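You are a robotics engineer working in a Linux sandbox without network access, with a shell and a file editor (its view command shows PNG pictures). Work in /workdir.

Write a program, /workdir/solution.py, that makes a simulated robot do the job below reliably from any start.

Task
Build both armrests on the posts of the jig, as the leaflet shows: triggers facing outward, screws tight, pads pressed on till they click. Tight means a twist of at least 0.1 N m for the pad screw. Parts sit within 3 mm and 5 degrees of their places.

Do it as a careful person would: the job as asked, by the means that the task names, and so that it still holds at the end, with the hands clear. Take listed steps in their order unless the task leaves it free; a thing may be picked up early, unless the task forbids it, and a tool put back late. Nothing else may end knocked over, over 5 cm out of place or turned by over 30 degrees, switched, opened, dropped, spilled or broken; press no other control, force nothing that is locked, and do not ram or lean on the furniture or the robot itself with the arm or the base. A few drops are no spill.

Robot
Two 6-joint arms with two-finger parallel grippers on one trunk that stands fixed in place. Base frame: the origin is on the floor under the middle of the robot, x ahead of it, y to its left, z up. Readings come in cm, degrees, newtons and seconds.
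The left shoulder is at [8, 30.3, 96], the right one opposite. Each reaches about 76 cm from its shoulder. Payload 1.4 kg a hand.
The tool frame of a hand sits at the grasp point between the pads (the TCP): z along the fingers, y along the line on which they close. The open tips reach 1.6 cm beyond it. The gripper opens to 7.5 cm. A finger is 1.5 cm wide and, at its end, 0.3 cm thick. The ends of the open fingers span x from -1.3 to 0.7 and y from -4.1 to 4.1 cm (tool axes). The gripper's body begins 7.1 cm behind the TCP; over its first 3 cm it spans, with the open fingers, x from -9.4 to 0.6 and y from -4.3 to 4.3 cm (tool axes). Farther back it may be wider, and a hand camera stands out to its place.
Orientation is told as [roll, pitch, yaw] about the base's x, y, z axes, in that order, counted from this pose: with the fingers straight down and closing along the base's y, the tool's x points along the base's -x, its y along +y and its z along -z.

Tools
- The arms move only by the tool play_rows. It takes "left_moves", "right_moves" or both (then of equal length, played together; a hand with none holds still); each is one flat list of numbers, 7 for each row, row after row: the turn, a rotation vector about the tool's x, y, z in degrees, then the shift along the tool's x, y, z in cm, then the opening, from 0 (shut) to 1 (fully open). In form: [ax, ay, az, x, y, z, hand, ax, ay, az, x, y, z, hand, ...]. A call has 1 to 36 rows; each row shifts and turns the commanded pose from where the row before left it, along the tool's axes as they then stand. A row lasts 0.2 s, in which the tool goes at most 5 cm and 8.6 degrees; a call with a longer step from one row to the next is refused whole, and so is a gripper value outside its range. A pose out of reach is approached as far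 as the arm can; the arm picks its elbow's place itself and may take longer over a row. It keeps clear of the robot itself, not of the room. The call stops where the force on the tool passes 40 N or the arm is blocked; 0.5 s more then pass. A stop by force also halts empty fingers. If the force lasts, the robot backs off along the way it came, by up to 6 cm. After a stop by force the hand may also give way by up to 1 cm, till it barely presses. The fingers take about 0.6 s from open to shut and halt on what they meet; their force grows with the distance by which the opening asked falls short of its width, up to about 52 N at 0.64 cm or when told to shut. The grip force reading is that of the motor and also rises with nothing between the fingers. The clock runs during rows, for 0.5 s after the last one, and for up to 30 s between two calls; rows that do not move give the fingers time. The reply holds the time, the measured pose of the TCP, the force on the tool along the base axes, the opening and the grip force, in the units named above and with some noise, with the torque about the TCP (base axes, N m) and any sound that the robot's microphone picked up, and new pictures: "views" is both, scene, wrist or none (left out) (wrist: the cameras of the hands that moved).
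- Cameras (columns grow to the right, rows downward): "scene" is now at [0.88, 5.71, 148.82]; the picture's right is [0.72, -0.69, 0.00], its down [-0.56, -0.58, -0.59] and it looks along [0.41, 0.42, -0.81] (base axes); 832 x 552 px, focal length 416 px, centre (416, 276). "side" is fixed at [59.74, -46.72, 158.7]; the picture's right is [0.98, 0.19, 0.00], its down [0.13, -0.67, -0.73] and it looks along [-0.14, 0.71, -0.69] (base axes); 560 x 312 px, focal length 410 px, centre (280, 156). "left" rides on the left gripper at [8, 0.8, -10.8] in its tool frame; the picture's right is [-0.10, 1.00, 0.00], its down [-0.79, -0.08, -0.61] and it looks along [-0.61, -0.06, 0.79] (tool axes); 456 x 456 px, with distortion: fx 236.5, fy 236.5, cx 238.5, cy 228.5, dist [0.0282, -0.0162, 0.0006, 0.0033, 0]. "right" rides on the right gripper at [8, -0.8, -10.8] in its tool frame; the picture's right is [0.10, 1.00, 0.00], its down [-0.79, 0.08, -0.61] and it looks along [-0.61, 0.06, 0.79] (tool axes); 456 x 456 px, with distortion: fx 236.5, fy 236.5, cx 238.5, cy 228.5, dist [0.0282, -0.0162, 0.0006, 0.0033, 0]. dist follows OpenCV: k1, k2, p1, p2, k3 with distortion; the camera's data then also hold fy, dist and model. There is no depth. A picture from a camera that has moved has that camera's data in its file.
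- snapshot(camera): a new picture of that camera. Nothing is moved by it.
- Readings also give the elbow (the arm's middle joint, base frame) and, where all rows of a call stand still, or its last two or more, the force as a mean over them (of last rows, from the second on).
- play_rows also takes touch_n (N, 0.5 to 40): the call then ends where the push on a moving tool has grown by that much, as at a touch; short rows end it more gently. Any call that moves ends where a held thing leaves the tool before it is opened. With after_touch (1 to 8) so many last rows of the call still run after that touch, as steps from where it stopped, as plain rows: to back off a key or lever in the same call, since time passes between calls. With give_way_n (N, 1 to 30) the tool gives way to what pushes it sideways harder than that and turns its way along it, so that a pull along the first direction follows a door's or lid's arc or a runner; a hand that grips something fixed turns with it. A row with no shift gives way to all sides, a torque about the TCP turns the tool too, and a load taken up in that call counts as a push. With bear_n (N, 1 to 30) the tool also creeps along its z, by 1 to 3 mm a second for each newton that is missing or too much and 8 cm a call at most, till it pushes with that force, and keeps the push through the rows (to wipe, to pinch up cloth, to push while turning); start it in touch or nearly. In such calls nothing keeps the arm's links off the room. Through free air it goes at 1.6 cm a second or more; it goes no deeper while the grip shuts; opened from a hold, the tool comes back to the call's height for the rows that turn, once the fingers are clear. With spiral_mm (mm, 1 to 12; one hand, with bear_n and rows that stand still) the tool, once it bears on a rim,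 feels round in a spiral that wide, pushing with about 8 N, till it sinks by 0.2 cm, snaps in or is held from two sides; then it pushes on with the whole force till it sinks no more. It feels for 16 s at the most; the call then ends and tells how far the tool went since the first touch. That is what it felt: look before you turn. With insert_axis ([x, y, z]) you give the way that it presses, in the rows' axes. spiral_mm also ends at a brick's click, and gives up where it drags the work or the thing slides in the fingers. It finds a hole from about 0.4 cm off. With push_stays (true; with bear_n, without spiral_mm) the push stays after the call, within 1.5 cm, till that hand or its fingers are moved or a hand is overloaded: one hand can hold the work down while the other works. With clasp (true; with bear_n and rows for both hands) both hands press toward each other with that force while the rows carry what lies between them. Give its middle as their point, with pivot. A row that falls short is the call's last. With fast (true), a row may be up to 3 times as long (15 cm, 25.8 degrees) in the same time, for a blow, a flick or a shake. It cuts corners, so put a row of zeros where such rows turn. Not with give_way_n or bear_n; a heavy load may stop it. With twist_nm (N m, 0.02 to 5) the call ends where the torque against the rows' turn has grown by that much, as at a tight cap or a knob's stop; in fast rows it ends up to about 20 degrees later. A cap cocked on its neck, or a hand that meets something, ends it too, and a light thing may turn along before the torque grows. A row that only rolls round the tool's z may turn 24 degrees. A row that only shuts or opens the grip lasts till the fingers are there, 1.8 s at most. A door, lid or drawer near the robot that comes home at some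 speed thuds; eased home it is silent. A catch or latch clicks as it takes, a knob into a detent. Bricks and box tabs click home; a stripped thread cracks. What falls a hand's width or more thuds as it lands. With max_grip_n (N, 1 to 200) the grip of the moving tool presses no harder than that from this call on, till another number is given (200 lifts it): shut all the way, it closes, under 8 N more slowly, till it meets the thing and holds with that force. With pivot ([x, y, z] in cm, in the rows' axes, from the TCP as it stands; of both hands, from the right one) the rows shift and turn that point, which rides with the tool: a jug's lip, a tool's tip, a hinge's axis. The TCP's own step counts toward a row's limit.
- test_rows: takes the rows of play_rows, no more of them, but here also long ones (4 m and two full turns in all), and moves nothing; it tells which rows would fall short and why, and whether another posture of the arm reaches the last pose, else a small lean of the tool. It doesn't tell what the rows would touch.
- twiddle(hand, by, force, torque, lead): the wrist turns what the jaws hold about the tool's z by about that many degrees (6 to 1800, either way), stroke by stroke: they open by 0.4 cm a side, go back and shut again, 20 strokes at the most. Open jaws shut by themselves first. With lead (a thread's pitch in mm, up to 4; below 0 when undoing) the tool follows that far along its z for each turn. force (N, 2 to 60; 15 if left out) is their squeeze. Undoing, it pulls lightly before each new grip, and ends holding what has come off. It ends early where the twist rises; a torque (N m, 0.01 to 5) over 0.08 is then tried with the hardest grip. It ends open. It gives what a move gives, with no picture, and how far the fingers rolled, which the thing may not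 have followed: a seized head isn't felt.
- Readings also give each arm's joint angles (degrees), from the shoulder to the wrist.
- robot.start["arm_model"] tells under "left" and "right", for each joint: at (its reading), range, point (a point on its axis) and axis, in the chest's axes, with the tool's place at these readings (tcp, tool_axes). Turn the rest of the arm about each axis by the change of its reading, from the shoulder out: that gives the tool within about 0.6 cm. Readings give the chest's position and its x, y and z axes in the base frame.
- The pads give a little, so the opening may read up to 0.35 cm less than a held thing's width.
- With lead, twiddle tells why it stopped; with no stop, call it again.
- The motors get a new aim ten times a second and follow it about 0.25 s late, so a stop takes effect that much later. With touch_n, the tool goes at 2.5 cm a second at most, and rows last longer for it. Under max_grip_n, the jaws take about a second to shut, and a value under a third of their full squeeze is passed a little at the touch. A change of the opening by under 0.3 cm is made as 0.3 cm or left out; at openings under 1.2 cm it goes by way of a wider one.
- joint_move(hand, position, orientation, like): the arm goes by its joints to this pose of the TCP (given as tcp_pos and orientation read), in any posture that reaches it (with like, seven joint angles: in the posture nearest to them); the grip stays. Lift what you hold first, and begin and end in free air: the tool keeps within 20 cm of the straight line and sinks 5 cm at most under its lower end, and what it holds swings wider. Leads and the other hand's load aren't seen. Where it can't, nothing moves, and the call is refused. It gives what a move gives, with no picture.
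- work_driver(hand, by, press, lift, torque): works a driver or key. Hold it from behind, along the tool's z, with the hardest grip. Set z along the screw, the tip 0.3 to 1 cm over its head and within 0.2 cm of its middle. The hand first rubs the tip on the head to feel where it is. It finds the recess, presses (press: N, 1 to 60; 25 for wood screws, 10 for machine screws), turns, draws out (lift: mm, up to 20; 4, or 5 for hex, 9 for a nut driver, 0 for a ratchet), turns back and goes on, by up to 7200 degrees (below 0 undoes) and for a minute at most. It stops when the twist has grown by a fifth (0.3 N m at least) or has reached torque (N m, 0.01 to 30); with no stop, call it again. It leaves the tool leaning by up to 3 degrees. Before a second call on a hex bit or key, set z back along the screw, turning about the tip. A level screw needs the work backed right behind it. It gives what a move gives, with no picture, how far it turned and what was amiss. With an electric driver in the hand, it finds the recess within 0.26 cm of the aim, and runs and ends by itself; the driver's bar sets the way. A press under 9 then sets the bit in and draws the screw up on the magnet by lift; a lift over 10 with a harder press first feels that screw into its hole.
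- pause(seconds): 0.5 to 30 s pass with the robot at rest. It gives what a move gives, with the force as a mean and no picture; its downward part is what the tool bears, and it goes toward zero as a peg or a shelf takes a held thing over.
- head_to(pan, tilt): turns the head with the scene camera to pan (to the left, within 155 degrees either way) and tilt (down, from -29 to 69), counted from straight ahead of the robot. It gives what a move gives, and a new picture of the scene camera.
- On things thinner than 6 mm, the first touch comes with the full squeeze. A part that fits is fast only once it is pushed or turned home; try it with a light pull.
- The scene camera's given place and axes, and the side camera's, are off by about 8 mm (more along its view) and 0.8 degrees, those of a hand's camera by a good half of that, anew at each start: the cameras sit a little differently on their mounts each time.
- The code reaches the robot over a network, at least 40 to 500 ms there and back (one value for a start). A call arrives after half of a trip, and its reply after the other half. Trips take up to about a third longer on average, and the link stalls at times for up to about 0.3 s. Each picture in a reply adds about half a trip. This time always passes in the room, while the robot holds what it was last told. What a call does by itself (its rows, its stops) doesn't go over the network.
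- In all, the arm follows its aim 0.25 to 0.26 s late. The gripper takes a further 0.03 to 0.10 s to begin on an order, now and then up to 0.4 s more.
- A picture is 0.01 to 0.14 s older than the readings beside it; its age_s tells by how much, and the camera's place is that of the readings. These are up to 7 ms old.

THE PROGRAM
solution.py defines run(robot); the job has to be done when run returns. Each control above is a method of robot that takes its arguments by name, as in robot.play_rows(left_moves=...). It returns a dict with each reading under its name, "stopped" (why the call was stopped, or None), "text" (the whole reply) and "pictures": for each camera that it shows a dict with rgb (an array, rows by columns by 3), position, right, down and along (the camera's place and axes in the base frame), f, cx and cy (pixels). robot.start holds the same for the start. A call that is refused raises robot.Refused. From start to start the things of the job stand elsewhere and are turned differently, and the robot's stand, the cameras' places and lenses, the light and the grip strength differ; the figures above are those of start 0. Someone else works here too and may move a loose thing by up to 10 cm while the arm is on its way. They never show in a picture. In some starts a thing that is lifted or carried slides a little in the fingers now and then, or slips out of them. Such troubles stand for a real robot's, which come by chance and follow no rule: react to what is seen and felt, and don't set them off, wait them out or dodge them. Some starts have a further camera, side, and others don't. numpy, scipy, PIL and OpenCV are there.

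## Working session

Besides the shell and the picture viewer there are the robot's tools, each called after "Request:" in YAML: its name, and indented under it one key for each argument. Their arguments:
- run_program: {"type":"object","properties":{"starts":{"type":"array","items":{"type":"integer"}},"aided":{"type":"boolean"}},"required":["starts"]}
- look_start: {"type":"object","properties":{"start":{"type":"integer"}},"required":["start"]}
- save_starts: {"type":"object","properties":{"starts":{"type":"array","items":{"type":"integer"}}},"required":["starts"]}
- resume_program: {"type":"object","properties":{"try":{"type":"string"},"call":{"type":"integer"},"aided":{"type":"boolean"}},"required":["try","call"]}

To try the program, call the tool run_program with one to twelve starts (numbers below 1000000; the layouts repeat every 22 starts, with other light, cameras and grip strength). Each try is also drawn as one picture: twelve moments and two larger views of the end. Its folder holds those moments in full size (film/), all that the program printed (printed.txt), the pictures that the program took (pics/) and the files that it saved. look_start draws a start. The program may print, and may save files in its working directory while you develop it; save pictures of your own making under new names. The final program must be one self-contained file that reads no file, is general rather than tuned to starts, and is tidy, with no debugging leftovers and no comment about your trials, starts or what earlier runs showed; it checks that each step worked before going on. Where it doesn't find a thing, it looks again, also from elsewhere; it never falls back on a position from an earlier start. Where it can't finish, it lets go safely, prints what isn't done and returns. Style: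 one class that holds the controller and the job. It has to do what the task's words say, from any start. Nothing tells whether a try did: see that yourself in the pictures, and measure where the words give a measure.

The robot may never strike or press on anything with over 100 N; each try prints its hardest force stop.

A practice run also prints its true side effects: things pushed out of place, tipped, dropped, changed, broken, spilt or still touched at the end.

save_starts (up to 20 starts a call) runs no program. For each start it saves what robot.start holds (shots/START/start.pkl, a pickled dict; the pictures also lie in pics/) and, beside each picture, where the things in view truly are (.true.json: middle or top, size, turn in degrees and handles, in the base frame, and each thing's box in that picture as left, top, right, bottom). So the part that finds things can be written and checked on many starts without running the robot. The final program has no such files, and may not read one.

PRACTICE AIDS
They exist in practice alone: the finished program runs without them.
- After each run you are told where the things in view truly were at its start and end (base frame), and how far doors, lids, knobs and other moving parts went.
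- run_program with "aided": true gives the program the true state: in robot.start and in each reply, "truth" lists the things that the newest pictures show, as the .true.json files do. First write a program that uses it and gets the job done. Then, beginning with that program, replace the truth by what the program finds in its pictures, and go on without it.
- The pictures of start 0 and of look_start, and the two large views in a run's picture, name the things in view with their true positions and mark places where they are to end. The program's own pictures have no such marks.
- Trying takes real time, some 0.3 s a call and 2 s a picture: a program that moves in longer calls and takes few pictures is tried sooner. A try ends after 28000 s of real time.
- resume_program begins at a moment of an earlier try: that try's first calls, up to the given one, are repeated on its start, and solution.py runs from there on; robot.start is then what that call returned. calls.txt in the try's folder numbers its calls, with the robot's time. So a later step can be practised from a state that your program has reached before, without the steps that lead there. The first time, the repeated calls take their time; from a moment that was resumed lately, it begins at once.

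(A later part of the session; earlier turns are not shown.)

```bash
cd /workdir && cat src/f_job.py
```

```text
    # ------------------------------------------------------------ handling parts

    def find(self, kind):
        """A loose part of this kind, and the close view in which it has just been seen."""
        for _ in range(6):
            if not any(thing.sure for thing in self.loose(kind)):
                self.survey()
                self.locate(kind, 1)
            known = [thing for thing in self.loose(kind) if thing.sure]
            if not known:
                break
            view, thing = self.look_at(min(known, key=lambda thing: thing.tries))
            if thing:
                return view, thing
        raise Trouble('no %s was found' % kind)

    def pick(self, arm, thing, grasp):
        kind = thing.kind
        self.park(self.other(arm))
        above = inverse(arm, shift(z=3.5) @ thing.pose @ grasp.approach)
        arm.opening = next((opening for opening in (7.5, 6, 4.5, 3) if opening > grasp.opening
                            and self.clearance(arm, above, opening) > 1), grasp.opening)
        view = self.go_and_look(arm, above)
        others = [t for t in self.things if t is not thing]
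        options = []
        for pose in [thing.pose] + [pose for _, pose in detect(view, kind, others, thing.pose[:3, 3], 1.5, int(kind in SHINY), 9)]:
            part = resting(kind, shift(*(pose - thing.pose)[:2, 3]) @ thing.pose, 0.5, 3)
            view.hand.step = np.zeros(6)
            seen, share = fit([(view, part)], others + [part], (4, 3, 2, 2), 5)[0]
            options.append((share if seen > 5 else 0.5, world(part), view.hand.step))
        share, pose, view.hand.step = max(options, key=first)
        self.note('pre-grasp', np.array([o[0] for o in options]), pose[:3,3]-thing.pose[:3,3], view.hand.step, pictures=[(view, [body(kind, pose)])])
        if share < 0.5:
            self.forget(thing)
            raise Trouble('the %s is no longer where it was' % kind)
        thing.pose = pose
        self.trust(arm, view.hand)
        goal = thing.pose @ grasp.approach
        self.jaws(arm, grasp.opening)
        self.line(arm, shift(z=0.6) @ goal)
        self.settle(arm, goal, FINGERTIPS, -0.12, 0.12, 0.08)
        miss = to_step(inv(self.tool(arm)) @ goal)
        self.jaws(arm, 0, PARTS[kind].squeeze)
        arm.held, arm.grip, arm.grip_width = thing, from_step(miss * [1, 0, 1, 0, 1, 0]) @ inv(grasp.pose), grasp.width
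        arm.first_grip = arm.grip
        self.note('gripped', miss, arm.width, self.reply[arm.name + '_grasp_force'])
        self.line(arm, shift(z=3.5) @ goal, learn=0)
        if grasp.twists:
            arm.grip_width = max(arm.width, 0.7 if kind == 'screw' else grasp.width - 0.25)
        self.check_grip(arm)

    def check_grip(self, arm):
        if arm.width < 0.25:
            self.lose(arm)
        if abs(arm.width - arm.grip_width + 0.1) > 0.4:
            raise Trouble('the %s is not in the fingers as it should be' % arm.held.kind)

    def release(self, arm, way):
        """Open the fingers a little and draw the hand back."""
        arm.held = None
        self.jaws(arm, arm.width + 0.9)
        self.line(arm, shift(*way) @ self.tool(arm), learn=0, hold=2)

    def put_down(self, arm, pose):
        goal = pose @ inv(arm.grip)
        goal = shift(z=max(0, TABLE + 0.06 - apply(goal, FINGER[:, :3])[:, 2].min())) @ goal
        self.travel(arm, shift(z=3) @ goal)
        self.line(arm, shift(z=0.4) @ goal)
        self.settle(arm, goal, FINGERTIPS, 0.1, 0.5, 0.2)
        height = apply(self.tool(arm), FINGERTIPS)[2] - apply(goal, FINGERTIPS)[2]
        self.probe(arm, FINGERTIPS, height + 0.1, height - 0.2)
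        arm.held.pose, arm.held.distance = pose, np.inf
        self.release(arm, [0, 0, 3.5])

    def set_aside(self, arm):
        """Put what the hand holds back on the table, with the hand turned as it was at the pick."""
        stages = self.staging_poses(arm.held)
        spheres = box_beads(BOXES[arm.held.kind])
        now, then = (place_beads(stages[0] @ inv(arm.first_grip) @ grip, spheres)[:, 2].min() for grip in (arm.grip, arm.first_grip))
        stages, arm.grip = shift(z=max(then - now, 0)) @ stages, arm.first_grip
        self.put_down(arm, stages[self.best_pose(arm, shift(z=0.3) @ stages, 3.2)])

    def tip_out(self, arm, end, away):
        """Tilt the held plate over a free spot, clear of a place, so that what lies in it slides off one end."""
        stages = self.staging_poses(arm.held)
        stages = stages[norm(stages[:, :2, 3] - away[:2]) > 10]
        options, boxes = [], self.obstacles([arm.held])
        for side, low in itertools.product((1, -1), repeat=2):
            corner = shift(2 * side, 7 * low)
            tilts = np.array([shift(z=0.7) @ shift(x=2 * side) @ rot(X, -low * angle) @ rot(Y, side * min(angle, 18)) @ inv(corner)
                              for angle in range(0, 61, 10)])
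            poses = stages[:, None] @ tilts
            costs = self.put_costs(arm, arm.held, poses.reshape(-1, 4, 4), [grasp(inv(arm.grip), arm.width)], 1).reshape(len(stages), -1)
            room = box_gap(np.c_[apply(stages, [0, 3 * low, 0.5]), np.zeros(len(stages))][:, None], *boxes)
            for path, cost in zip(poses, costs.max(1) + (low != end) + 0.2 * np.maximum(9 - room, 0) + self.random.uniform(0, 0.6, len(stages))):
                options.append((cost, path @ inv(arm.grip)))
        for cost, path in sorted(options, key=first)[:40]:
            if np.isfinite(cost) and self.clearance(arm, inverse(arm, path), partner=False).min() > 0.4:
                self.travel(arm, shift(z=2.5) @ path[0])
                self.drive(arm, inverse(arm, path).repeat(2, 0), learn=0)
                self.play(arm, [arm.aim + (-1) ** k * np.array([0, 0, 0, 1.5, 1.5, 4]) for k in range(8)] + [arm.aim], hold=3)
                self.note('tipped', cost, arm.held.pose[:3, 3])
                self.line(arm, shift(z=1) @ path[-1], learn=0)
                return
        raise Trouble('there is no room to tip the plate out')

    def post_observer(self, arm, seat):
        """Bring the other hand's camera to where it best adds to what this hand's camera tells of the held part."""
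        observer, part, marks = self.other(arm), arm.held, np.array(PARTS[arm.held.kind].marks)
        observer.opening = FULL_OPENING
        hands, parts = self.robot_bodies()
        parts = [piece for piece in parts if hands[arm.name] in lineage(piece)]

        def telling(viewer, q):
            camera = body('block', forward(viewer, q) @ viewer.mount)
            blockers = [piece for piece in parts if piece.kind != 'camera' or viewer is observer]
            return information(Record(**{**vars(viewer.lens), 'camera': camera, 'robot_parts': blockers}), part, self.things)

        def doubt(q):
            covariance = np.linalg.inv(own + telling(observer, q))
            levers = np.vstack([np.c_[np.eye(3), np.radians(np.cross(np.eye(3), mark)).T] for mark in marks])
            return np.diag(levers @ covariance @ levers.T) @ np.tile([1, 1, 0.3], len(marks))

        own = telling(arm, self.joints(arm)) + np.diag(np.array([0.3, 0.3, 0.3, 4, 4, 4]) ** -2.0)
        for near, far in ((13, 22), (20, 34)):
            options, rays = self.viewpoints(observer, apply(world(part), marks.mean(0)), near, far, clear=False)
            steep = unit(rays)[:, 2]
            good = (steep > 0.2) & (norm(options - self.joints(observer)) > 25)
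            for height in (seat.part.stand, seat.part.entry + 3.5):
                good &= self.apart(observer, options, inverse(arm, self.over(arm, seat, height))) > 1.5
            merits = [doubt(q) * (1 + 6 * max(seat.part.steep - rise, 0)) for q, rise in zip(options[good][:70], steep[good])]
            for goal in options[good][np.argsort(merits)[:25 * (len(merits) > 3)].astype(int)]:
                if self.route(observer, goal, 0):
                    self.travel(observer, goal)
                    return

    def measure(self, arm, host):
        """Find from both hands' cameras how the held part sits in the fingers, and where the hand is against the host."""
        views = self.views(arm, self.other(arm))
        hand = views[0].hand
        grip, doubt, pivot = arm.grip, GRIP_DOUBT, shift(*FINGERTIPS)
        if arm.held.kind in SHINY:
            # Coils and threads are hard to make out, so each look starts afresh from how they were at the pick.
            grip = arm.first_grip
            doubt, pivot = AXIAL_GRIP_DOUBT, pivot @ rot(Y, np.degrees(np.arctan2(grip[0, 2], grip[2, 2])))
        held = loosened(arm.held.kind, grip, doubt, pivot, hand)
        fixed = [thing for thing in self.things if not thing.loose and thing.kind in ('jig', 'column', 'trigger', 'plate', 'holder')]
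        bodies = [thing if thing is self.jig else loosened(thing.kind, thing.usual, SEAT_DOUBT, thing.usual @ shift(*PARTS[thing.kind].middle))
                  for thing in fixed]
        fingers = [part for part in views[1].robot_parts if part.kind == 'finger' and part.parent is hand]
        others = bodies + [held] + [thing for thing in self.things if thing not in fixed + [arm.held]]
        fit([(views[1], item) for item in bodies], others, (4, 3), 4)
        carried = [(view, held) for view in views] + [(views[1], finger) for finger in fingers]
        search(carried + [(views[0], item) for item in bodies], others, [hand, held.parent])
        results = fit(carried + [(view, item) for view in views for item in bodies], others, (3, 3, 2, 2))
        self.note('measured', results[:4], held.parent.step, hand.step, views[1].hand.step, bodies[fixed.index(host)].parent and bodies[fixed.index(host)].parent.step,
                  pictures=[(view, bodies + [held] + fingers) for view in views])
        for thing, item in zip(fixed, bodies):
            thing.pose = world(item)
        arm.grip = inv(world(hand)) @ world(held)
        for view in views:
            self.trust(view.arm, view.hand)
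        arm.held.pose = world(held)

    def miss(self, arm, seat):
        """Where the leading point of the held part is, counted from its place."""
        mark = PARTS[arm.held.kind].marks[0]
        return apply(inv(seat.host.pose) @ self.tool(arm) @ arm.grip, mark) - apply(seat.offset, mark)

    def over(self, arm, seat, height, aside=(0, 0)):
        """The tool pose that holds the part over its seat."""
        return seat.host.pose @ shift(*aside, height) @ seat.offset @ inv(arm.grip)

    def tip(self, arm):
        return apply(arm.grip, PARTS[arm.held.kind].marks[0])

    def hover(self, arm, seat, height, aside=(0, 0), highest=0.7, lowest=0.12, looks=4):
        """Bring the held part, by eye, to where a dip of the shoulder lands it at this height over its seat."""
        part = seat.part
        for _ in range(looks):
            self.settle(arm, self.over(arm, seat, height, aside), self.tip(arm), lowest, highest, part.aim, 4, part.turn)
            self.measure(arm, seat.host)
            self.note('hover', self.miss(arm, seat), to_step(inv(seat.host.pose @ seat.offset) @ arm.held.pose)[3:])
            if self.settle(arm, self.over(arm, seat, height, aside), self.tip(arm), lowest - 0.07, highest + 0.2, 1.25 * part.aim, 0, 1.5 * part.turn):
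                return

    def approach(self, arm, seat):
        """Carry the held part to just over its seat, with the other hand's camera looking on."""
        self.travel(arm, self.over(arm, seat, seat.part.entry + 1.5))
        self.check_grip(arm)
        self.post_observer(arm, seat)
        self.measure(arm, seat.host)
        self.line(arm, self.over(arm, seat, seat.part.entry + 0.7))

    def feel_about(self, arm, seat):
        """Places round a seat's middle to try in turn; every few tries the onlooking camera moves to a new spot."""
        for count, aside in enumerate(SEARCH):
            if count % 3 == 2:
                self.post_observer(arm, seat)
                self.measure(arm, seat.host)
            yield aside

    def enter(self, arm, seat, release=None):
        """Feel the held part into the mouth of its seat, and on to the height at which it is to be let go, if one is given."""
        part = seat.part
        self.approach(arm, seat)
        for aside in self.feel_about(arm, seat):
            self.hover(arm, seat, part.mouth, aside, 0.7 + part.entry - part.mouth, 0.12 + part.entry - part.mouth)
            height = self.miss(arm, seat)[2]
            self.probe(arm, self.tip(arm), height - part.mouth + 0.33, height - part.entry - 0.1)
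            self.note('probed', self.miss(arm, seat))
            if self.miss(arm, seat)[2] < part.mouth - 0.16:
                if release and self.miss(arm, seat)[2] > release + 0.1:
                    self.probe(arm, self.tip(arm), self.miss(arm, seat)[2] - release, 0)
                if not release or self.miss(arm, seat)[2] < release + 0.25:
                    return
            self.hoist(arm, self.tip(arm), part.entry + 0.45 - self.miss(arm, seat)[2])
        raise Trouble('the %s does not go in' % arm.held.kind)

    def seat_pad(self, arm, seat):
        """Hook the pad's pocket over one corner of the plate, draw it against the plate's end and side, and level it."""
        def askew(side, end, roll, pitch, across, along, height=0):
            return (seat.host.pose @ seat.offset @ shift(-1.9 * side, 7 * end, 1.1 + height) @ rot(Y, side * roll) @ rot(X, -end * pitch)
                    @ shift(side * (1.9 + across), end * (along - 7)) @ inv(arm.grip))

        self.approach(arm, seat)
        corners = sorted(itertools.product((1, -1), repeat=2), key=lambda signs: -joint_room(inverse(arm, askew(*signs, 6, 2.5, 0, 0, 0.9))))
        for side, end in corners:
            point, axes = self.tip(arm), (seat.host.pose @ seat.offset)[:3, :3] * [side, end, 1]
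            self.line(arm, askew(side, end, 6, 2.5, 0.3, 0.3, 0.9))
            self.settle(arm, askew(side, end, 6, 2.5, 0.3, 0.3), point, 0.6, 1.1, 0.08, 4, 0.6)
            for pose, force in (((6, 2.5, 0.3, 0.3), [0, 0, -3]), ((6, 2.5, 0.3, 0), [0, -3, -2.5]), ((6, 0, 0.3, 0), [0, -2.5, -3]),
                                ((6, 0, 0, 0), [-4, 0, -3]), ((0, 0, 0, 0, -0.5), [-3, 0, -5]), ((0, 0, 0, 0, -0.9), [0, 0, -6])):
                self.lean(arm, askew(side, end, *pose), point, axes @ force)
            self.lean(arm, self.tool(arm), point, [0, 0, -1], 2)
            self.measure(arm, seat.host)
            self.note('pad', self.misfit(arm.held, seat))
            if self.misfit(arm.held, seat)[1] < 0.55:
                return
            self.line(arm, self.over(arm, seat, seat.part.entry + 0.8), learn=0)
            self.check_grip(arm)
            self.measure(arm, seat.host)
        raise Trouble('the pad does not go onto its plate')

    def press_home(self, pad):
        """Press on the middle of a pad with shut fingers, harder each time, till it clicks."""
        top, options = apply(pad.pose, [0, 0, PAD_HEIGHT]), []
        tools = np.array([pinch(*top, heading, tilt) for heading in range(-80, 81, 10) for tilt in range(0, 61, 4)])
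        for arm in self.arms.values():
            for tool, cost in zip(tools, self.grasp_costs(arm, pad, tools, 0, 2.5)):
                if np.isfinite(cost):
                    q = inverse(arm, tool)
                    way = apply(tool, FINGER_ENDS) - link_poses(arm, q)[2][:3, 3]
                    force = np.r_[way[:2] / max(-way[2], norm(way[:2]) / 0.4), -1]
                    options.append((cost + 30 * abs(self.lead(arm, q, (FINGER_ENDS, force))).max(), arm, tool, force))
        if not options:
            raise Trouble('no hand reaches the top of the pad')
        cost, arm, tool, force = min(options, key=first)
        self.note('press', cost, arm.name, inverse(arm, tool), force)
        self.park(self.other(arm))
        self.travel(arm, shift(z=2.5) @ tool)
        self.jaws(arm, 0, 20)
        self.line(arm, shift(z=-0.2) @ tool, learn=0)
        for newtons in (18, 22, 26, 30, 34, 38):
            self.bear(arm, inverse(arm, tool), FINGER_ENDS, 5)
            self.lean(arm, tool, FINGER_ENDS, newtons * force, 4, 2)
            self.note('  pressed', newtons, apply(self.tool(arm), FINGER_ENDS) - apply(tool, FINGER_ENDS), self.reply[arm.name + '_wrist_force'])
            self.lean(arm, tool, FINGER_ENDS, [0, 0, -3], 3, 0)
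            if self.heard('snap'):
                break
        self.line(arm, shift(z=2.5) @ tool, learn=0)
        if not self.heard('snap'):
            raise Trouble('the pad did not click')

    def heard(self, word):
        return any(word in sound for sound in self.sounds)

    def insert(self, arm, seat, release):
        """Put the held part into its seat and let go of it."""
        thing, self.sounds = arm.held, []
        if thing.kind == 'pad':
            self.seat_pad(arm, seat)
        else:
            self.enter(arm, seat, release)
        if thing.kind == 'column':
            self.slide_down(arm, seat)
        elif thing.kind == 'plate':
            self.hover(arm, seat, 0.35, highest=0.13, lowest=-0.13, looks=6)
        self.note('down', self.miss(arm, seat))
        self.release(arm, [0, 0, 3.5])
        thing.pose, thing.loose = seat.host.pose @ shift(z=seat.part.stand) @ seat.offset, False
        share = self.inspect(thing, arm)
        self.note('INSERTED', thing.kind, share, self.misfit(thing, seat))
        found = to_step(inv(seat.host.pose @ seat.offset) @ thing.pose)
        thing.pose = thing.usual = seat.host.pose @ seat.offset @ from_step(found * [1, 1, 0, 0, 0, 1] * (thing.kind in ('trigger', 'plate'))) @ shift(z=seat.part.stand)
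        seat.post.parts[seat.name] = thing

    def misfit(self, thing, seat):
        """How far the marks of a part lie beside their places at the most, and how far over them."""
        marks = PARTS[thing.kind].marks
        misses = apply(inv(seat.host.pose) @ thing.pose, marks) - apply(seat.offset, marks)
        return np.array([norm(misses[:, :2]).max(), misses[:, 2].max()])

    def inspect(self, thing, arm):
        """Find where a part has come to rest on the jig; returns how much of its outline is seen there."""
        views = self.views(arm, self.other(arm))
        part = loosened(thing.kind, thing.pose, [0.3, 0.3, 0.5, 4, 4, 4], thing.pose @ shift(*PARTS[thing.kind].middle))
        fixed = [t for t in self.things if not t.loose and t.kind in ('jig', 'column', 'trigger', 'plate') and t is not thing]
        others = [part] + [t for t in self.things if t is not thing]
        results = fit([(view, item) for item in [part] + fixed for view in views], others, (5, 4, 3, 2, 2), 3)[:2]
        self.note('inspected', results, part.parent.step, pictures=[(view, [part]) for view in views])
        thing.pose = world(part)
        return results[:, 0] @ results[:, 1] / max(results[:, 0].sum(), 1)

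    def seats(self, kind, post, hole=0):
        """The poses in which a part may go onto a post; hole tells a screw's place along the column's top."""
        height, yaws = SEATS[kind]
        if kind == 'column':
            host, offsets = self.jig, [shift(0, 7 * post.side, height) @ rot(Z, 90 * post.side)]
        else:
            host = {**post.plan, **post.parts}['plate' if kind == 'pad' else 'column']
            height -= post.driven.get(hole, 0)
            offsets = [shift(1.35 * (kind == 'trigger'), hole, height) @ rot(Z, yaw) for yaw in yaws]
        return [Record(post=post, name=hole or kind, part=PARTS[kind], host=host, offset=offset) for offset in offsets]

    def open_seats(self, kind):
        """The seats that a part of this kind may take next. Of a post's screws the far one comes first, so no hand passes over one."""
        seats = []
        for post in self.posts:
            for name in [name for name in (holes(post) if kind == 'screw' else [kind]) if name not in post.parts][:1]:
                seats += self.seats(kind, post, name if kind == 'screw' else 0)
        return seats

    # ------------------------------------------------------------ the driver

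    def draw_driver(self, screws):
        """Take the driver from its holder, with the arm and the grasp that reach all screws; each is a list of seats."""
        grasps = GRASPS['driver']

        def costs(arm):
            return self.put_costs(arm, self.driver, [self.driver.pose], grasps, 7.5)[0] + sum(
                self.put_costs(arm, self.driver, [seat.host.pose @ seat.offset for seat in seats], grasps, 2.5).min(0) for seats in screws)

        cost, arm, grasp = min(((cost, arm, grasp.pose) for arm in self.arms.values() for cost, grasp in zip(costs(arm), grasps)), key=first)
        if not np.isfinite(cost):
            raise Trouble('no grasp of the driver reaches all screws')
        self.park(self.other(arm))
        arm.opening = FULL_OPENING
        view = self.go_and_look(arm, self.driver.pose @ grasp @ shift(z=-6))
        foot = body('block', self.holder.pose, sigma=[0.6, 0.6, 0.05, 0.1, 0.1, 2])
        pair = [body('driver', DRIVER_STOWED, foot), body('holder', np.eye(4), foot)]
        results = fit([(view, item) for item in pair], pair, (6, 4, 3, 2, 2), 10)
        self.note('driver', cost, results, foot.step, view.hand.step, pictures=[(view, pair[::-1])])
        if results[0, 1] < 0.5:
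            raise Trouble('the driver is not in its holder')
        self.driver.pose, self.holder.pose = map(world, pair)
        self.holder.usual = self.holder.pose
        self.trust(arm, view.hand)
        goal = self.driver.pose @ grasp
        self.line(arm, goal)
        self.settle(arm, goal, FINGERTIPS, -0.15, 0.15, 0.08)
        self.jaws(arm, 0)
        start, arm.aim = self.tool(arm), arm.read.copy()
        arm.held, arm.grip, arm.grip_width = self.driver, inv(start) @ self.driver.pose, grasps[0].width
        self.note('gripped', to_step(inv(goal) @ start), arm.width)
        self.check_grip(arm)
        for rise in range(1, 9):
            self.line(arm, shift(z=rise) @ start, learn=0)
            self.note('  drawn', rise, to_step(inv(self.holder.pose) @ self.driver.pose), self.reply[arm.name + '_wrist_force'])
            if self.tool(arm)[2, 3] < start[2, 3] + rise - 2.5:
                raise Trouble('the driver sticks in its holder')
        return arm

    def set_bit(self, arm, seat):
        """Put the bit into a screw's recess."""
        self.approach(arm, seat)
        for aside in self.feel_about(arm, seat):
            self.hover(arm, seat, seat.part.mouth, aside, lowest=0.2)
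            height = self.miss(arm, seat)[2]
            self.probe(arm, self.tip(arm), height - seat.part.stand + 0.15, height - seat.part.entry - 0.1)
            self.measure(arm, seat.host)
            miss = self.miss(arm, seat)
            self.note('bit', miss)
            if norm(miss[:2] - aside) < 0.17 and miss[2] < seat.part.mouth - 0.16:
                return
            self.hoist(arm, self.tip(arm), seat.part.entry + 0.5 - miss[2])
        raise Trouble('the bit does not find the screw')

    def run_screw(self, arm, seat):
        """Press the driver on till its clutch clicks; returns whether the screw is tight."""
        start, height = self.tool(arm), self.miss(arm, seat)[2]
        force, most, heights, twists, self.sounds = 11.0, 15.0, [], [], []
        self.bear(arm, inverse(arm, start), self.tip(arm), 6)
        for _ in range(30):
            q = inverse(arm, shift(z=max(self.miss(arm, seat)[2] - height, -1.4)) @ start)
            while self.bear(arm, q, self.tip(arm), force)['stopped'] and force > 8:
                force = most = force - 0.75
            reply = self.call('pause', seconds=2)
            heights.append(self.miss(arm, seat)[2])
            twists.append(reply[arm.name + '_moment'][2])
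            self.note('  run', force, self.miss(arm, seat), twists[-1], reply[arm.name + '_wrist_force'])
            if self.heard('click') or len(heights) > 8 and heights[-9] - heights[-1] < 0.04:
                break
            if len(heights) > 1 and heights[-2] - heights[-1] < 0.08:
                force = min(force + 0.75, most)
        twisted = self.heard('click') or np.mean(twists[-3:]) - np.percentile(twists, 10) > 0.22
        self.bear(arm, q, self.tip(arm), 3)
        # The twist that is left in the bit wedges it in the recess.
        centre = apply(self.tool(arm), self.tip(arm))
        unwound = shift(*centre) @ rot(Z, 8) @ shift(*-centre) @ self.tool(arm)
        self.line(arm, unwound, learn=0, push=(self.tip(arm), [0, 0, -3]))
        self.measure(arm, seat.host)
        miss = self.miss(arm, seat)
        self.note('run', twisted, miss, self.reply[arm.name + '_moment'])
        seated = norm(miss[:2]) < 0.25
        if seated:
            seat.post.driven[seat.name] = np.clip(seat.part.stand - miss[2] + seat.post.driven.get(seat.name, 0), 0, 0.75)
        for turn in (0, 5, -5, 10):
            self.line(arm, shift(z=2.5) @ shift(*centre) @ rot(Z, turn) @ shift(*-centre) @ unwound, learn=0)
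            self.note('  out', self.miss(arm, seat))
            if self.miss(arm, seat)[2] > miss[2] + 1.2:
                return twisted and seated and seat.post.driven[seat.name] > 0.42
        raise Trouble('the bit sticks in the screw')

    def slide_down(self, arm, seat):
        """Let the held part slide down its guide till it stops."""
        for _ in range(12):
            height = self.miss(arm, seat)[2]
            self.line(arm, self.over(arm, seat, max(height - 1, -0.2)), step=0.3, learn=0.3 * (height > 1), push=(self.tip(arm), [0, 0, -0.5]))
            self.note('  slid', self.miss(arm, seat), self.reply[arm.name + '_wrist_force'])
            if self.miss(arm, seat)[2] > height - 0.05:
                return

    def stow_driver(self, arm):
        seat = Record(part=PARTS['driver'], host=self.holder, offset=DRIVER_STOWED)
        self.enter(arm, seat)
        self.slide_down(arm, seat)
        self.note('stowed', self.miss(arm, seat))
        arm.held = None
        self.jaws(arm, FULL_OPENING)
        self.line(arm, self.tool(arm) @ shift(z=-6), learn=0)
        self.driver.pose = self.holder.pose @ DRIVER_STOWED
```

```bash
cd /workdir && cat src/g_main.py src/e_plan.py
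```

```text
    # ------------------------------------------------------------ the job

    def lacking(self, kind):
        """How many parts of a kind are still to be mounted."""
        return PARTS[kind].count - sum(part.kind == kind for post in self.posts for part in post.parts.values())

    def take_inventory(self):
        """Find all loose parts; a screw may also lie in a plate."""
        self.survey()
        for kind in ('column', 'pad', 'plate', 'trigger', 'spring'):
            self.locate(kind, self.lacking(kind))
        if not self.locate('screw', self.lacking('screw'), sweep=False):
            riders = 0
            for plate in self.loose('plate'):
                view, plate = self.look_at(plate)
                riders += bool(plate and self.rider(view, plate))
            if not self.locate('screw', self.lacking('screw') - riders):
                self.doubtful = self.loose('plate')
        self.things = [thing for thing in self.things if thing.sure or not thing.loose]
        self.counted = True

    def rider(self, view, plate):
        """The end of a plate near which a screw lies in it, or 0."""
        if sum(thing.sure for thing in self.loose('screw')) >= self.lacking('screw') or plate.tries > 4:
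            return 0
        strength, place = clutter(view, plate, [thing for thing in self.things if thing is not plate])
        self.note('clutter', strength, place, pictures=[(view, [plate])])
        return np.copysign(1, place) if strength > 0.14 or plate in self.doubtful else 0

    def gather(self, step):
        """Bring those parts of later steps into the open that the growing armrests would put out of reach."""
        for thing in [thing for thing in self.things if thing.loose and thing.sure and thing.tries < 3]:
            before = STEPS[:STEPS.index(thing.kind)]
            if step not in before or thing not in self.things or norm(thing.pose[:2, 3] - self.jig.pose[:2, 3]) > 28:
                continue
            present, grasps = self.things, list(twisted_grasps(thing))
            self.things = [other for other in present if not (other.loose and other.kind in before)] + [
                part for post in self.posts for kind, part in post.plan.items() if kind in before]
            later = self.pick_costs(thing, grasps).min()
            self.things = present
            if later > 1.3 and later > self.pick_costs(thing, grasps).min() + 0.3:
                self.note('GATHER', thing.kind, thing.pose[:2, 3], later)
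                self.carry(*self.look_at(thing), False)

    def carry(self, view, thing, direct=True):
        """Take a part that a view has just shown one move nearer to its seat."""
        if thing is None:
            raise Trouble('a part is no longer where it was')
        thing.tries += 1
        end = self.rider(view, thing) if thing.kind == 'plate' and direct else 0
        move = self.choose_move(thing, self.open_seats(thing.kind), direct and not end)
        self.note('MOVE', thing.kind, thing.pose[:2, 3], move.arm.name, move.cost, move.seat and (move.seat.post.side, move.seat.name), bool(move.grasp.twists), inverse(move.arm, thing.pose @ move.grasp.approach), inverse(move.arm, move.target @ move.grasp.pose))
        self.pick(move.arm, thing, move.grasp)
        if move.seat:
            self.insert(move.arm, move.seat, move.grasp.release)
            return
        if end:
            self.doubtful = [plate for plate in self.doubtful if plate is not thing]
            self.tip_out(move.arm, end, move.target[:3, 3])
        self.put_down(move.arm, move.target)
        if end:
            self.survey()
            self.locate('screw', self.lacking('screw'), sweep=False)

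    def free_hands(self):
        """Draw the hands back from whatever they are near, and put away what they hold."""
        for arm in self.arms.values():
            for _ in range(5):
                if self.clearance(arm, self.joints(arm), partner=False) < 1:
                    higher = inverse(arm, shift(z=2) @ self.tool(arm))
                    self.drive(arm, [higher if joint_room(higher) > 0 else self.joints(arm) - [0, 2, 0, 0, 0, 0]], learn=0)
        for arm in self.arms.values():
            if arm.held and arm.width < 0.25:
                self.lose(arm)
            elif arm.held is self.driver is not None:
                self.stow_driver(arm)
            elif arm.held:
                self.park(self.other(arm))
                self.set_aside(arm)

    def mount(self, kind):
        self.gather(kind)
        self.carry(*self.find(kind))

    def press_pad(self, post):
        self.press_home(post.parts['pad'])
        post.tight.add('pad')

    def tighten(self):
        """Drive home all screws that are not yet tight."""
        screws = [(post, hole) for post in self.posts for hole in holes(post) if hole not in post.tight]
        arm = self.draw_driver([self.seats('bit', *screw) for screw in screws])
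        for post, hole in screws:
            for _ in range(3):
                seats = self.seats('bit', post, hole)
                seat = seats[self.best_pose(arm, [seat.host.pose @ seat.offset for seat in seats], seats[0].part.entry + 1.5)]
                self.set_bit(arm, seat)
                if self.run_screw(arm, seat):
                    post.tight.add(hole)
                    self.note('TIGHT', post.side, hole)
                    break
            else:
                raise Trouble('a screw does not come tight')
        self.stow_driver(arm)

    def to_do(self):
        """What is left of the job, in the leaflet's order: for each step its name and the action that takes it further."""
        if not self.posts:
            return [('find the jig and build the armrests', self.set_up)]
        steps = [('find the parts', self.take_inventory)] * (not self.counted)
        for kind in STEPS:
            if kind == 'pad':
                steps += [('tighten the screws', self.tighten)] * any(set(holes(post)) - post.tight for post in self.posts)
                steps += [('press a pad home', partial(self.press_pad, post)) for post in self.posts if 'pad' in set(post.parts) - post.tight]
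            if self.open_seats(kind):
                steps.append(('mount a %s' % kind, partial(self.mount, kind)))
        return steps + [('take the hands clear', partial(self.park, *self.arms.values()))] * any(map(self.astir, self.arms.values()))

    def progress(self):
        return sum(len(post.parts) + len(post.tight) for post in self.posts)

    def build(self):
        """Work through the steps; after a setback, tidy up, look at the bench anew and go on."""
        best, idle, upset = 0, 0, False
        while self.to_do() and idle < 24 and self.setbacks < 9:
            name, action = self.to_do()[0]
            try:
                if upset and self.posts:
                    self.free_hands()
                upset = False
                action()
            except (Trouble, self.robot.Refused) as trouble:
                print('Setback while trying to %s: %s' % (name, trouble))
                self.note('TROUBLE', trouble)
                self.setbacks, self.counted, upset = self.setbacks + 1, False, True
            self.checkpoint('%04d' % self.n)
            idle += 1
            if self.progress() > best:
                best, idle, self.setbacks = self.progress(), 0, 0

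    def run(self):
        try:
            self.build()
        finally:
            left = [name for name, _ in self.to_do()]
            if left:
                self.let_go()
            print('Not done: %s.' % '; '.join(left) if left else 'Both armrests are built.')

    def let_go(self):
        """Put away what the hands hold and take them clear; failing that, open them where they are."""
        for _ in range(2):
            try:
                self.free_hands()
                self.park(*self.arms.values())
                return
            except (Trouble, self.robot.Refused) as trouble:
                print('Setback while letting go: %s' % trouble)

    # ------------------------------------------------------------ choosing grasps

    def grasp_costs(self, arm, thing, tools, openings, rise):
        """The cost of each tool pose at a thing, to be reached from rise above; infinite where it is impossible."""
        low, high = inverse(arm, tools), inverse(arm, shift(z=rise) @ tools)
        room = np.minimum(joint_room(low), joint_room(high))
        costs = np.full(room.shape, np.inf)
        for opening in np.unique(openings):
            chosen = np.argwhere((room > 0) & (np.asarray(openings) == opening))
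            for k in range(0, len(chosen), 150):
                at = tuple(chosen[k:k + 150].T)
                gap = self.clearance(arm, low[at], opening, [thing], table=False, load=False, partner=False)
                bare, tight = gap.copy(), abs(gap + 0.18) <= 0.3
                if tight.any():
                    bare[tight] = self.clearance(arm, low[at][tight], opening, [thing], table=False, load=False, partner=False, spare=0.6)
                tips = apply(tools[at], FINGER[:, :3])[..., 2].min(-1) - TABLE
                tilt = np.degrees(np.arccos(-tools[at][:, 2, 2]))
                cost = (0.08 * np.maximum(12 - room[at], 0) + 1.5 * np.maximum(0.9 - gap, 0) + 8 * np.maximum(0.12 - gap, 0)
                        + 0.04 * np.maximum(62 - high[at][:, 2], 0) + 0.02 * np.maximum(tilt - 25, 0) + 0.003 * abs(low[at][:, 5]))
                costs[at] = np.where((bare > 0.12) & (tips > 0.03), cost, np.inf)
        return costs

    def pick_costs(self, thing, grasps):
        """The cost of taking a thing from where it lies, for each arm (rows) and grasp (columns)."""
        tools = thing.pose @ np.array([grasp.approach for grasp in grasps])
        level = np.where(abs(tools[:, 2, 1]) < 0.1, [grasp.cost for grasp in grasps], np.inf)
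        return np.array([level + self.grasp_costs(arm, thing, tools, [grasp.opening for grasp in grasps], 3.5) for arm in self.arms.values()])

    def put_costs(self, arm, thing, poses, grasps, rise, release=False):
        """The cost of holding a thing at each pose (rows) with each grasp (columns)."""
        tools = shift(z=[release * grasp.release for grasp in grasps]) @ (np.array(poses)[:, None] @ [grasp.pose for grasp in grasps])
        return self.grasp_costs(arm, thing, tools, [grasp.width + 0.9 for grasp in grasps], rise)

    def best_pose(self, arm, poses, rise):
        """The index of the pose to which the arm best brings what it holds."""
        costs = self.put_costs(arm, arm.held, poses, [grasp(inv(arm.grip), arm.width)], rise)[:, 0]
        if not np.isfinite(costs.min()):
            raise Trouble('the %s cannot be brought to a place' % arm.held.kind)
        return costs.argmin()

    def staging_poses(self, thing):
        """Poses on free parts of the table where a thing can be put down to be gripped anew."""
        rest = RESTS[thing.kind][0][0]
        yaws = np.arange(0, 360, 15 if thing.kind == 'screw' else 30)
        spheres, boxes = box_beads(BOXES[thing.kind]), self.obstacles([thing])
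        spots = []
        for x, y in itertools.product(np.arange(-32, -4, 4), np.arange(-28, 29, 4)):
            spot = apply(self.jig.pose, [x, y, 0])
            poses = flat(spot[0], spot[1], yaws) @ rest
            gaps = box_gap(place_beads(poses, spheres), *boxes)
            if spot[0] > 26 and (x < -16 or abs(y) > 20) and gaps.max() > 2.5:
                spots.append((min(gaps.mean(), 6), spot, poses[gaps > 2.5]))
        chosen = []
        for _, spot, poses in sorted(spots, key=first, reverse=True):
            if all(norm(spot - taken) > 7 for taken, _ in chosen):
                chosen.append((spot, poses))
        if not chosen:
            raise Trouble('there is no room to put a %s down' % thing.kind)
        return np.concatenate([poses for _, poses in chosen])

    def choose_move(self, thing, seats, direct=True):
        """The first carry of the cheapest way to one of the seats: arm, grasp, and the seat or a pose on the table."""
        grasps, arms = GRASPS[thing.kind], list(self.arms.values())
        pairs = list(itertools.product(arms, grasps))

        def table(poses, *rise):
            return np.hstack([self.put_costs(arm, thing, poses, grasps, *rise) for arm in arms])

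        targets = [seat.host.pose @ seat.offset for seat in seats]
        picks, puts = self.pick_costs(thing, grasps).ravel(), 2 * table(targets, PARTS[thing.kind].entry + 1.5, True)
        picks += self.random.uniform(0, min(0.6 * self.setbacks, 2), len(picks))
        options = picks + puts + (0 if direct else np.inf)
        if not options.min() < puts.min() + 3:
            stages = self.staging_poses(thing)
            staged = table(stages, 3.5)
            again = staged + [grasp.cost for _, grasp in pairs]
            onward = (again + puts.min(0)).min(1)
            onward = np.minimum(onward, 3 + (again + (staged + onward[:, None]).min(0)).min(1))
            if picks.min() > 1.2:
                rough = list(twisted_grasps(thing))
                costs = self.pick_costs(thing, rough)
                best = [np.unravel_index(k, costs.shape) for k in np.argsort(costs.ravel())[:12]]
                pairs += [(arms[a], rough[g]) for a, g in best]
                picks = np.r_[picks, [costs[at] + 0.5 for at in best]]
                staged = np.hstack([staged] + [self.put_costs(arms[a], thing, stages, [rough[g]], 3.5) for a, g in best])
                options = np.pad(options, ((0, 0), (0, len(best))), constant_values=np.inf)
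            options = np.vstack([options, picks + staged + onward[:, None] + 3])
            targets += list(stages)
        if not np.isfinite(options.min()):
            raise Trouble('no grasp brings the %s to its place' % thing.kind)
        row, column = np.unravel_index(options.argmin(), options.shape)
        return Record(arm=pairs[column][0], grasp=pairs[column][1], target=targets[row],
                      seat=seats[row] if row < len(seats) else None, cost=options.min())
```

```bash
cd /workdir && cat src/d_look.py
```

```text
    # ------------------------------------------------------------ looking

    def robot_bodies(self):
        """Both arms as they stand now; returns the hands by name, and all parts that can hide something."""
        hands, parts = {}, []
        for arm in self.arms.values():
            poses = link_poses(arm, self.joints(arm))
            hand = hands[arm.name] = body('palm', poses[3], sigma=HAND_DOUBT)
            parts += [hand, body('camera', np.eye(4), hand)] + finger_bodies(hand, arm.width)
            parts += [body(kind, pose) for kind, pose in zip(('upper arm', 'forearm', 'wrist'), poses)]
        return hands, parts

    def views(self, *arms):
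        """What the cameras of these hands see now."""
        hands, parts = self.robot_bodies()
        found = []
        for arm in arms:
            picture = self.reply['pictures'].get(arm.name) or self.call('snapshot', camera=arm.name)['pictures'][arm.name]
            hand = hands[arm.name]
            view = make_view(picture, body('block', arm.mount, hand), [p for p in parts if p.kind != 'camera' or p.parent is not hand])
            view.hand, view.hands, view.arm = hand, hands, arm
            found.append(view)
        return found

    def head_view(self, pan, tilt):
        picture = self.call('head_to', pan=float(pan), tilt=float(tilt))['pictures']['scene']
        return make_view(picture, body('block', picture_pose(picture)), self.robot_bodies()[1])

    def viewpoints(self, arm, target, near, far, gap=2.0, clear=True, count=3000):
        """Joint angles from which the hand's camera looks at a point, and the ways from the point to the camera."""
        random = self.random.uniform
        outward = np.degrees(np.arctan2(target[1] - 30 * arm.side, target[0] - 6))
        tools = (rot(Z, outward + random(-50, 50, count)) @ rot(Y, random(-85, 30, count)) @ rot(X, random(-45, 45, count))
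                 @ FINGERS_DOWN @ rot(Z, random(-110, 110, count)))
        rays = unit(np.c_[random(-0.25, 0.25, count), random(-0.5, -0.3, count), np.ones(count)]) * random(near, far, (count, 1))
        cameras = tools @ arm.mount
        tools[:, :3, 3] = target - cameras[:, :3, 3] - (cameras[:, :3, :3] @ rays[..., None])[..., 0]
        q = inverse(arm, tools)
        q = q[(joint_room(q) > 2) & (altitude(tools) > self.headroom())]
        eyes = (forward(arm, q) @ arm.mount)[:, :3, 3]
        if clear:
            hands, parts = self.robot_bodies()
            partner = [(part, 0.2) for part in parts if hands[self.other(arm).name] in lineage(part)]
            free = ~hidden(eyes, target, partner + [(thing, -0.05) for thing in self.things if thing.kind not in SHINY])
            q, eyes = q[free], eyes[free]
        q, eyes = q[:450], eyes[:450]
        gaps = [self.clearance(arm, q[k:k + 150], max(arm.width, arm.opening)) for k in range(0, len(q), 150)]
        free = np.concatenate(gaps + [[]]) > gap
        return q[free], eyes[free] - target

    def go_and_look(self, arm, goal):
        self.travel(arm, goal, hold=3, views='wrist')
        return self.views(arm)[0]

    def trust(self, arm, hand):
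        """Till its next long move, reckon the arm's pose from where a fit has found its hand."""
        arm.base = world(hand) @ inv(hand.pose) @ arm.base

    def astir(self, arm):
        return abs(self.joints(arm) - PARKED).max() > 8

    def park(self, *arms):
        """Swing arms out of the way; where one hems the other in, that one goes first."""
        arms = list(filter(self.astir, arms))
        if arms and self.apart(arms[0], self.joints(arms[0]), self.joints(self.other(arms[0]))) < 8 and not self.route(arms[0], PARKED, 20):
            arms = [self.other(arms[0]), arms[0]]
        for arm in arms:
            self.travel(arm, PARKED)

    # ------------------------------------------------------------ the bench

    def find_jig(self, view):
        """The jig in a picture, starting from its red clamp; None if it isn't there."""
        best, least = None, 0.6
        for spots in patches(view, (view.colour[..., 0] > 0.7) & (view.colour[..., 1] > -0.2), 40, TABLE + 2.5):
            centre = spots.mean(0)
            _, spread, axes = np.linalg.svd(spots - centre, full_matrices=False)
            length, width = spread[:2] * np.sqrt(12 / len(spots))
            if 5 < length < 12 and 1.5 < width < 4.5 and norm(centre[:2]) < 95:
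                ahead = axes[0] * np.sign(axes[0] @ centre)
                jig = body('jig', flat(*centre[:2], np.degrees(np.arctan2(ahead[1], ahead[0]))), sigma=[2, 2, 2, 3, 3, 6])
                seen, share = fit([(view, jig)], [jig], (10, 8, 6, 4, 3, 2, 2), 6)[0]
                if seen > 150 and share > least:
                    best, least = jig, share
        return best

    def set_up(self):
        """Find the jig and the driver, and note what stands round the working area."""
        self.things = [zone(np.eye(4), (10, 100, -100, 100, 0, TABLE + 10))]
        self.park(*self.arms.values())
        pan, tilt = self.robot.start['head pan, tilt']
        for turn in (0, 25, -25, 50, -50):
            view = self.head_view(pan + turn, tilt)
            jig = self.find_jig(view)
            if jig:
                break
        else:
            raise Trouble('the jig was not found')
        eye, seen = world(view.camera)[:3, 3], world(jig)
        centre = eye + (seen[:3, 3] - eye) * (TABLE - eye[2]) / (seen[2, 3] - eye[2])
        self.jig = body('jig', flat(*centre[:2], yaw_of(seen)))
        self.things += [self.jig, zone(self.jig.pose, *SURROUNDINGS)]
        self.find_driver()
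        self.calibrate()
        del self.things[0]
        grid = np.array(list(itertools.product(*(np.arange(*span, 2.0) for span in WORKING_AREA.T), [0.4])))
        cells = apply(self.jig.pose, grid)
        self.cells = cells[(np.hypot(cells[:, 0] - 6, abs(cells[:, 1]) - 30) < 76) & (cells[:, 0] > 17)]
        self.posts = [Record(side=side, parts={}, plan={}, driven={}, tight=set()) for side in (1, -1)]
        for post, kind in itertools.product(self.posts, ('column', 'plate')):
            seat = self.seats(kind, post)[0]
            post.plan[kind] = body(kind, seat.host.pose @ seat.offset)

    def overview(self):
        """The head camera's view of the working area, set true by the jig."""
        self.park(*self.arms.values())
        x, y = self.jig.pose[:2, 3]
        view = self.head_view(np.degrees(np.arctan2(y, x)) + self.random.uniform(-6, 6), 55)
        view.camera.sigma = 0.8
        fit([(view, self.jig)], self.things, (8, 6, 4, 3, 2, 2), 8)
        accept(view.camera)
        view.camera.sigma = None
        return view

    def find_driver(self):
        for _ in range(3):
            view = self.overview()
            for spots in patches(view, (view.colour[..., 1] > 0.55) & (view.colour[..., 0] < 0), 150, TABLE + 17.5):
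                if norm(spots.mean(0) - self.jig.pose[:3, 3]) < 45:
                    foot = body('block', flat(*spots.mean(0)[:2], yaw_of(self.jig.pose)), sigma=[2, 2, 0.05, 0.1, 0.1, 2])
                    pair = [body('driver', DRIVER_STOWED, foot), body('holder', np.eye(4), foot)]
                    if fit([(view, item) for item in pair], pair, (8, 6, 4, 3, 2, 2), 5)[:, 1].min() > 0.6:
                        self.driver, self.holder = (body(item.kind, world(item)) for item in pair)
                        self.things += [self.driver, self.holder]
                        return
        raise Trouble('the electric driver was not found')

    # ------------------------------------------------------------ calibration

    def calibrate(self):
        """Learn where the arms and their cameras truly are, from pictures of the jig and of the fingers."""
        records, guess = [], np.zeros(len(CALIBRATION_DOUBT))
        for arm in self.arms.values():
            self.park(self.other(arm))
            options, rays = self.viewpoints(arm, apply(self.jig.pose, [-3, 0, 3]), 22, 40, 3)
            rays, novelty, taken, fingers = unit(rays), 0, 0, []
            for opening in (7.5, 6, 4.5, 3.2) * 4:
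                k = np.argmax((novelty if taken else rays[:, 2]) - 0.0015 * norm(options - self.joints(arm)))
                change = np.minimum(norm(rays - rays[k]), 0.6) + 0.003 * np.minimum(norm(options - options[k]), 100)
                novelty = np.minimum(novelty, change) if taken else change
                arm.opening = opening
                view = self.go_and_look(arm, inverse(arm, forward(Record(side=arm.side, base=arm.base), options[k])))
                if len(fingers) < 4:
                    fingers.append((view, arm.width))
                    self.place_camera(arm, fingers)
                jig = self.sight_jig(view)
                if jig:
                    records.append(Record(arm=arm, read=arm.read, slack=arm.slack / arm.backlash.clip(1e-6), seen=inv(world(view.camera)) @ world(jig),
                                          weight=np.linalg.cholesky(np.linalg.inv(jig.covariance + np.diag(VIEW_NOISE) ** 2)).T))
                    guess = self.solve_calibration(records, guess)
                    taken += 1
                else:
                    rays[k, 2] = -9
                if taken == 10:
                    break
            if taken < 5:
                raise Trouble('the %s camera could not be calibrated' % arm.name)

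    def place_camera(self, arm, pictures):
        """Find where a hand's camera sits from pictures of its fingers, given as (view, opening)."""
        results = []
        for x, y in sorted(itertools.product((0, -0.6, 0.6), repeat=2), key=norm):
            camera = body('block', arm.given_mount @ shift(x, y), sigma=[0.4, 0.4, 0.7, 0.3, 0.3, 0.3])
            views = [Record(**{**vars(view), 'camera': camera, 'robot_parts': finger_bodies(None, width)}) for view, width in pictures]
            share = fit([(view, finger) for view in views for finger in view.robot_parts[:2]], [], (6, 4, 3, 2, 2), 6)[:, 1].mean()
            results.append((share, world(camera)))
            if share > 0.9:
                break
        arm.given_mount = max(results, key=first)[1]
        self.note('camera', len(results), max(results, key=first)[0], arm.given_mount[:3, 3])

    def sight_jig(self, view):
        """The jig as a hand's camera sees it, though the camera's pose be some degrees off; None if it can't be made out."""
        clamp, nudge = apply(self.jig.pose, [0, 0, 2.3]), np.zeros(3)
        red = patches(view, (view.colour[..., 0] > 0.7) & (view.colour[..., 1] > -0.2), 150, clamp[2])
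        red = [spots for spots in red if norm(spots.mean(0) - clamp) < 7]
        if red:
            nudge = np.vstack(red).mean(0) - clamp
        for offset, turn, slide in ((0, 0, 8), (1, 0, 10), (1, 4, 10), (1, -4, 10), (1, 0, 20), (1, 8, 14), (1, -8, 14)):
            jig = body('jig', shift(*offset * nudge) @ self.jig.pose @ rot(Z, turn), sigma=[2, 2, 2, 4, 4, 4])
            seen, share = fit([(view, jig)], [jig], (10, 8, 6, 4, 3, 2, 2), slide)[0]
            if seen > 150 and share > 0.72:
                return jig
        return None

    def solve_calibration(self, records, guess):
        """Fit joint offsets, shoulders and camera mounts so that all sightings put the jig in one place."""
        def models(x):
            away = self.jig.pose @ inv(self.jig.pose @ flat(*x[:3], 0))
            for arm, p in zip(self.arms.values(), x[3:].reshape(2, -1)):
                yield arm, Record(side=arm.side, offset=p[:6], base=away @ arm.nominal.base @ from_step(SHOULDER_SAG + p[6:12]),
                                  mount=arm.given_mount @ from_step(p[12:18]), backlash=BACKLASH + [p[18], 0, 0, 0, 0, 0])

        def misses(x):
            found = [x / CALIBRATION_DOUBT]
            for arm, model in models(x):
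                own = [(r.read + model.offset + r.slack * model.backlash, r.seen, r.weight) for r in records if r.arm is arm]
                if own:
                    q, seen, weights = map(np.array, zip(*own))
                    found.append((weights @ to_step(inv(self.jig.pose) @ forward(model, q) @ model.mount @ seen)[..., None]).ravel())
            return np.concatenate(found)

        best = least_squares(misses, guess, loss='soft_l1', f_scale=2, x_scale=CALIBRATION_DOUBT, max_nfev=15).x
        for arm, model in models(best):
            vars(arm).update(vars(model), usual_base=model.base, backlash=abs(model.backlash))
        return best

    # ------------------------------------------------------------ loose parts

    def loose(self, kind):
        return [thing for thing in self.things if thing.kind == kind and thing.loose]

    def forget(self, thing):
        self.things = [other for other in self.things if other is not thing]
        if thing.sure:
            self.last_seen, self.counted = thing.pose[:3, 3], False

    def take_stock(self, view, centre, reach):
        """Bring the list of loose parts up to date with what a view shows round a place; notes which of them it shows for sure."""
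        view.hand.sigma, view.shown = None, []
        eye = world(view.camera)[:3, 3]
        earlier = [thing for thing in self.things if thing.loose and norm(thing.pose[:2, 3] - centre[:2]) < reach]
        known = [thing for thing in self.things if thing not in earlier]
        for kind in LOOKS:
            for score, pose in detect(view, kind, known, centre, reach, 4 + 4 * (kind in SHINY), 9):
                distance = norm(pose[:3, 3] - eye)
                place = apply(inv(self.jig.pose), pose[:3, 3])
                if not (WORKING_AREA[0] < place[:2]).all() or not (place[:2] < WORKING_AREA[1]).all():
                    continue
                plain = bool(kind not in SHINY or distance < 32)
                sure, good = plain and score > (0.5 if kind in ('plate', 'pad', 'trigger') else 0), score > (0.25 if plain or kind == 'spring' else 0.15)
                if good and plain:
                    pose, share = recognise(view, kind, pose, known)
                    good = share > 0.55 and score + share > 1.12
                if good:
                    twin = min((t for t in earlier if t.kind == kind), key=lambda t: norm(t.pose[:2, 3] - pose[:2, 3]), default=None)
                    if twin is None or norm(twin.pose[:2, 3] - pose[:2, 3]) > (1.8 if kind in SHINY else 4):
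                        twin = body(kind, pose)
                        twin.loose, twin.distance = True, np.inf
                        self.things.append(twin)
                    else:
                        earlier.remove(twin)
                    if distance < max(twin.distance, PARTS[kind].distance + 6):
                        twin.pose, twin.distance, twin.score = pose, distance, score
                    twin.sure |= sure
                    known.append(twin)
                    view.shown += [twin] * sure
        for thing in earlier:
            middle = apply(thing.pose, [PARTS[thing.kind].middle])
            if in_view(view, middle, known)[0] and norm(middle[0] - eye) < (max(thing.distance + 10, 32) if thing.kind in SHINY else 150):
                if not thing.sure or likeness(view.colour[silhouettes(view, [thing], 0) > 0], thing.kind).mean() < 0.2:
                    self.forget(thing)
        view.hand.sigma = HAND_DOUBT
        self.note('stock', centre[:2], [(t.kind[:3], *t.pose[:2, 3].round().astype(int).tolist(), round(t.score, 2)) for t in known if t.loose and (t in view.shown or reach > 20)])

    def survey(self):
        """Take stock of the whole working area with the head camera."""
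        view = self.overview()
        view.hand = Record()
        self.take_stock(view, apply(self.jig.pose, [-5, 0, 0]), 60)
        self.unseen = np.where(in_view(view, self.cells, self.things), 0.1, 1.0) + (norm((self.cells - self.last_seen)[:, :2]) < 13)

    def examine(self, place, distance):
        """Look down on a place from close by, and take stock there; returns the view, if there is a way to one."""
        self.unseen[norm(self.cells - place) < 10] *= 0.5
        distance = max(distance, self.headroom() + 14)
        for extra in (0, 7, 15):
            options = []
            for arm in self.arms.values():
                if not arm.held:
                    q, rays = self.viewpoints(arm, place, distance - 3 + extra, distance + 3 + extra)
                    merits = np.minimum(unit(rays)[:, 2], 0.93) + 0.1 * np.sign(place[1]) * arm.side - 0.0007 * norm(q - self.joints(arm))
                    options += [(merit + self.random.uniform(0, 0.05), arm, goal) for merit, goal in zip(merits, q)]
            if options and (max(options, key=first)[0] > 0.5 or extra == 15):
                _, arm, goal = max(options, key=first)
                self.park(self.other(arm))
                arm.opening = FULL_OPENING
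                view = self.go_and_look(arm, goal)
                self.take_stock(view, place, 13)
                near = (norm(self.cells - place) < 12) & (norm(self.cells - world(view.camera)[:3, 3]) < 31)
                self.unseen[near & in_view(view, self.cells, self.things)] *= 0.05
                return view
        return None

    def look_at(self, thing):
        """See a loose thing anew from close by; returns the view and the thing, which is None if it is not there."""
        place = apply(thing.pose, PARTS[thing.kind].middle)
        place[2] = place_beads(thing.pose, box_beads(BOXES[thing.kind]))[:, 2].max() + 0.1
        for _ in range(1 + (thing.sure or thing.score > 0.4)):
            view = self.examine(place, PARTS[thing.kind].distance)
            seen = [other for other in view.shown if other.kind == thing.kind] if view else []
            if seen:
                break
        if thing not in seen:
            self.forget(thing)
        return view, min(seen, key=lambda other: norm(other.pose[:3, 3] - place), default=None)

    def locate(self, kind, count, sweep=True):
        """Look about till so many loose parts of a kind are known for sure; returns whether they are."""
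        while sum(thing.sure for thing in self.loose(kind)) < count:
            guesses = [thing for thing in self.loose(kind) if not thing.sure]
            free = box_gap(np.c_[self.cells, np.zeros(len(self.cells))][:, None], *self.obstacles()) > 0.2
            hopes = (norm(self.cells[:, None] - self.cells) < 9) @ (self.unseen * free)
            if guesses:
                self.look_at(max(guesses, key=lambda thing: thing.score))
            elif sweep and hopes.max() > 1.2:
                self.examine(self.cells[(hopes * free).argmax()], 20)
            else:
                return False
        return True
```

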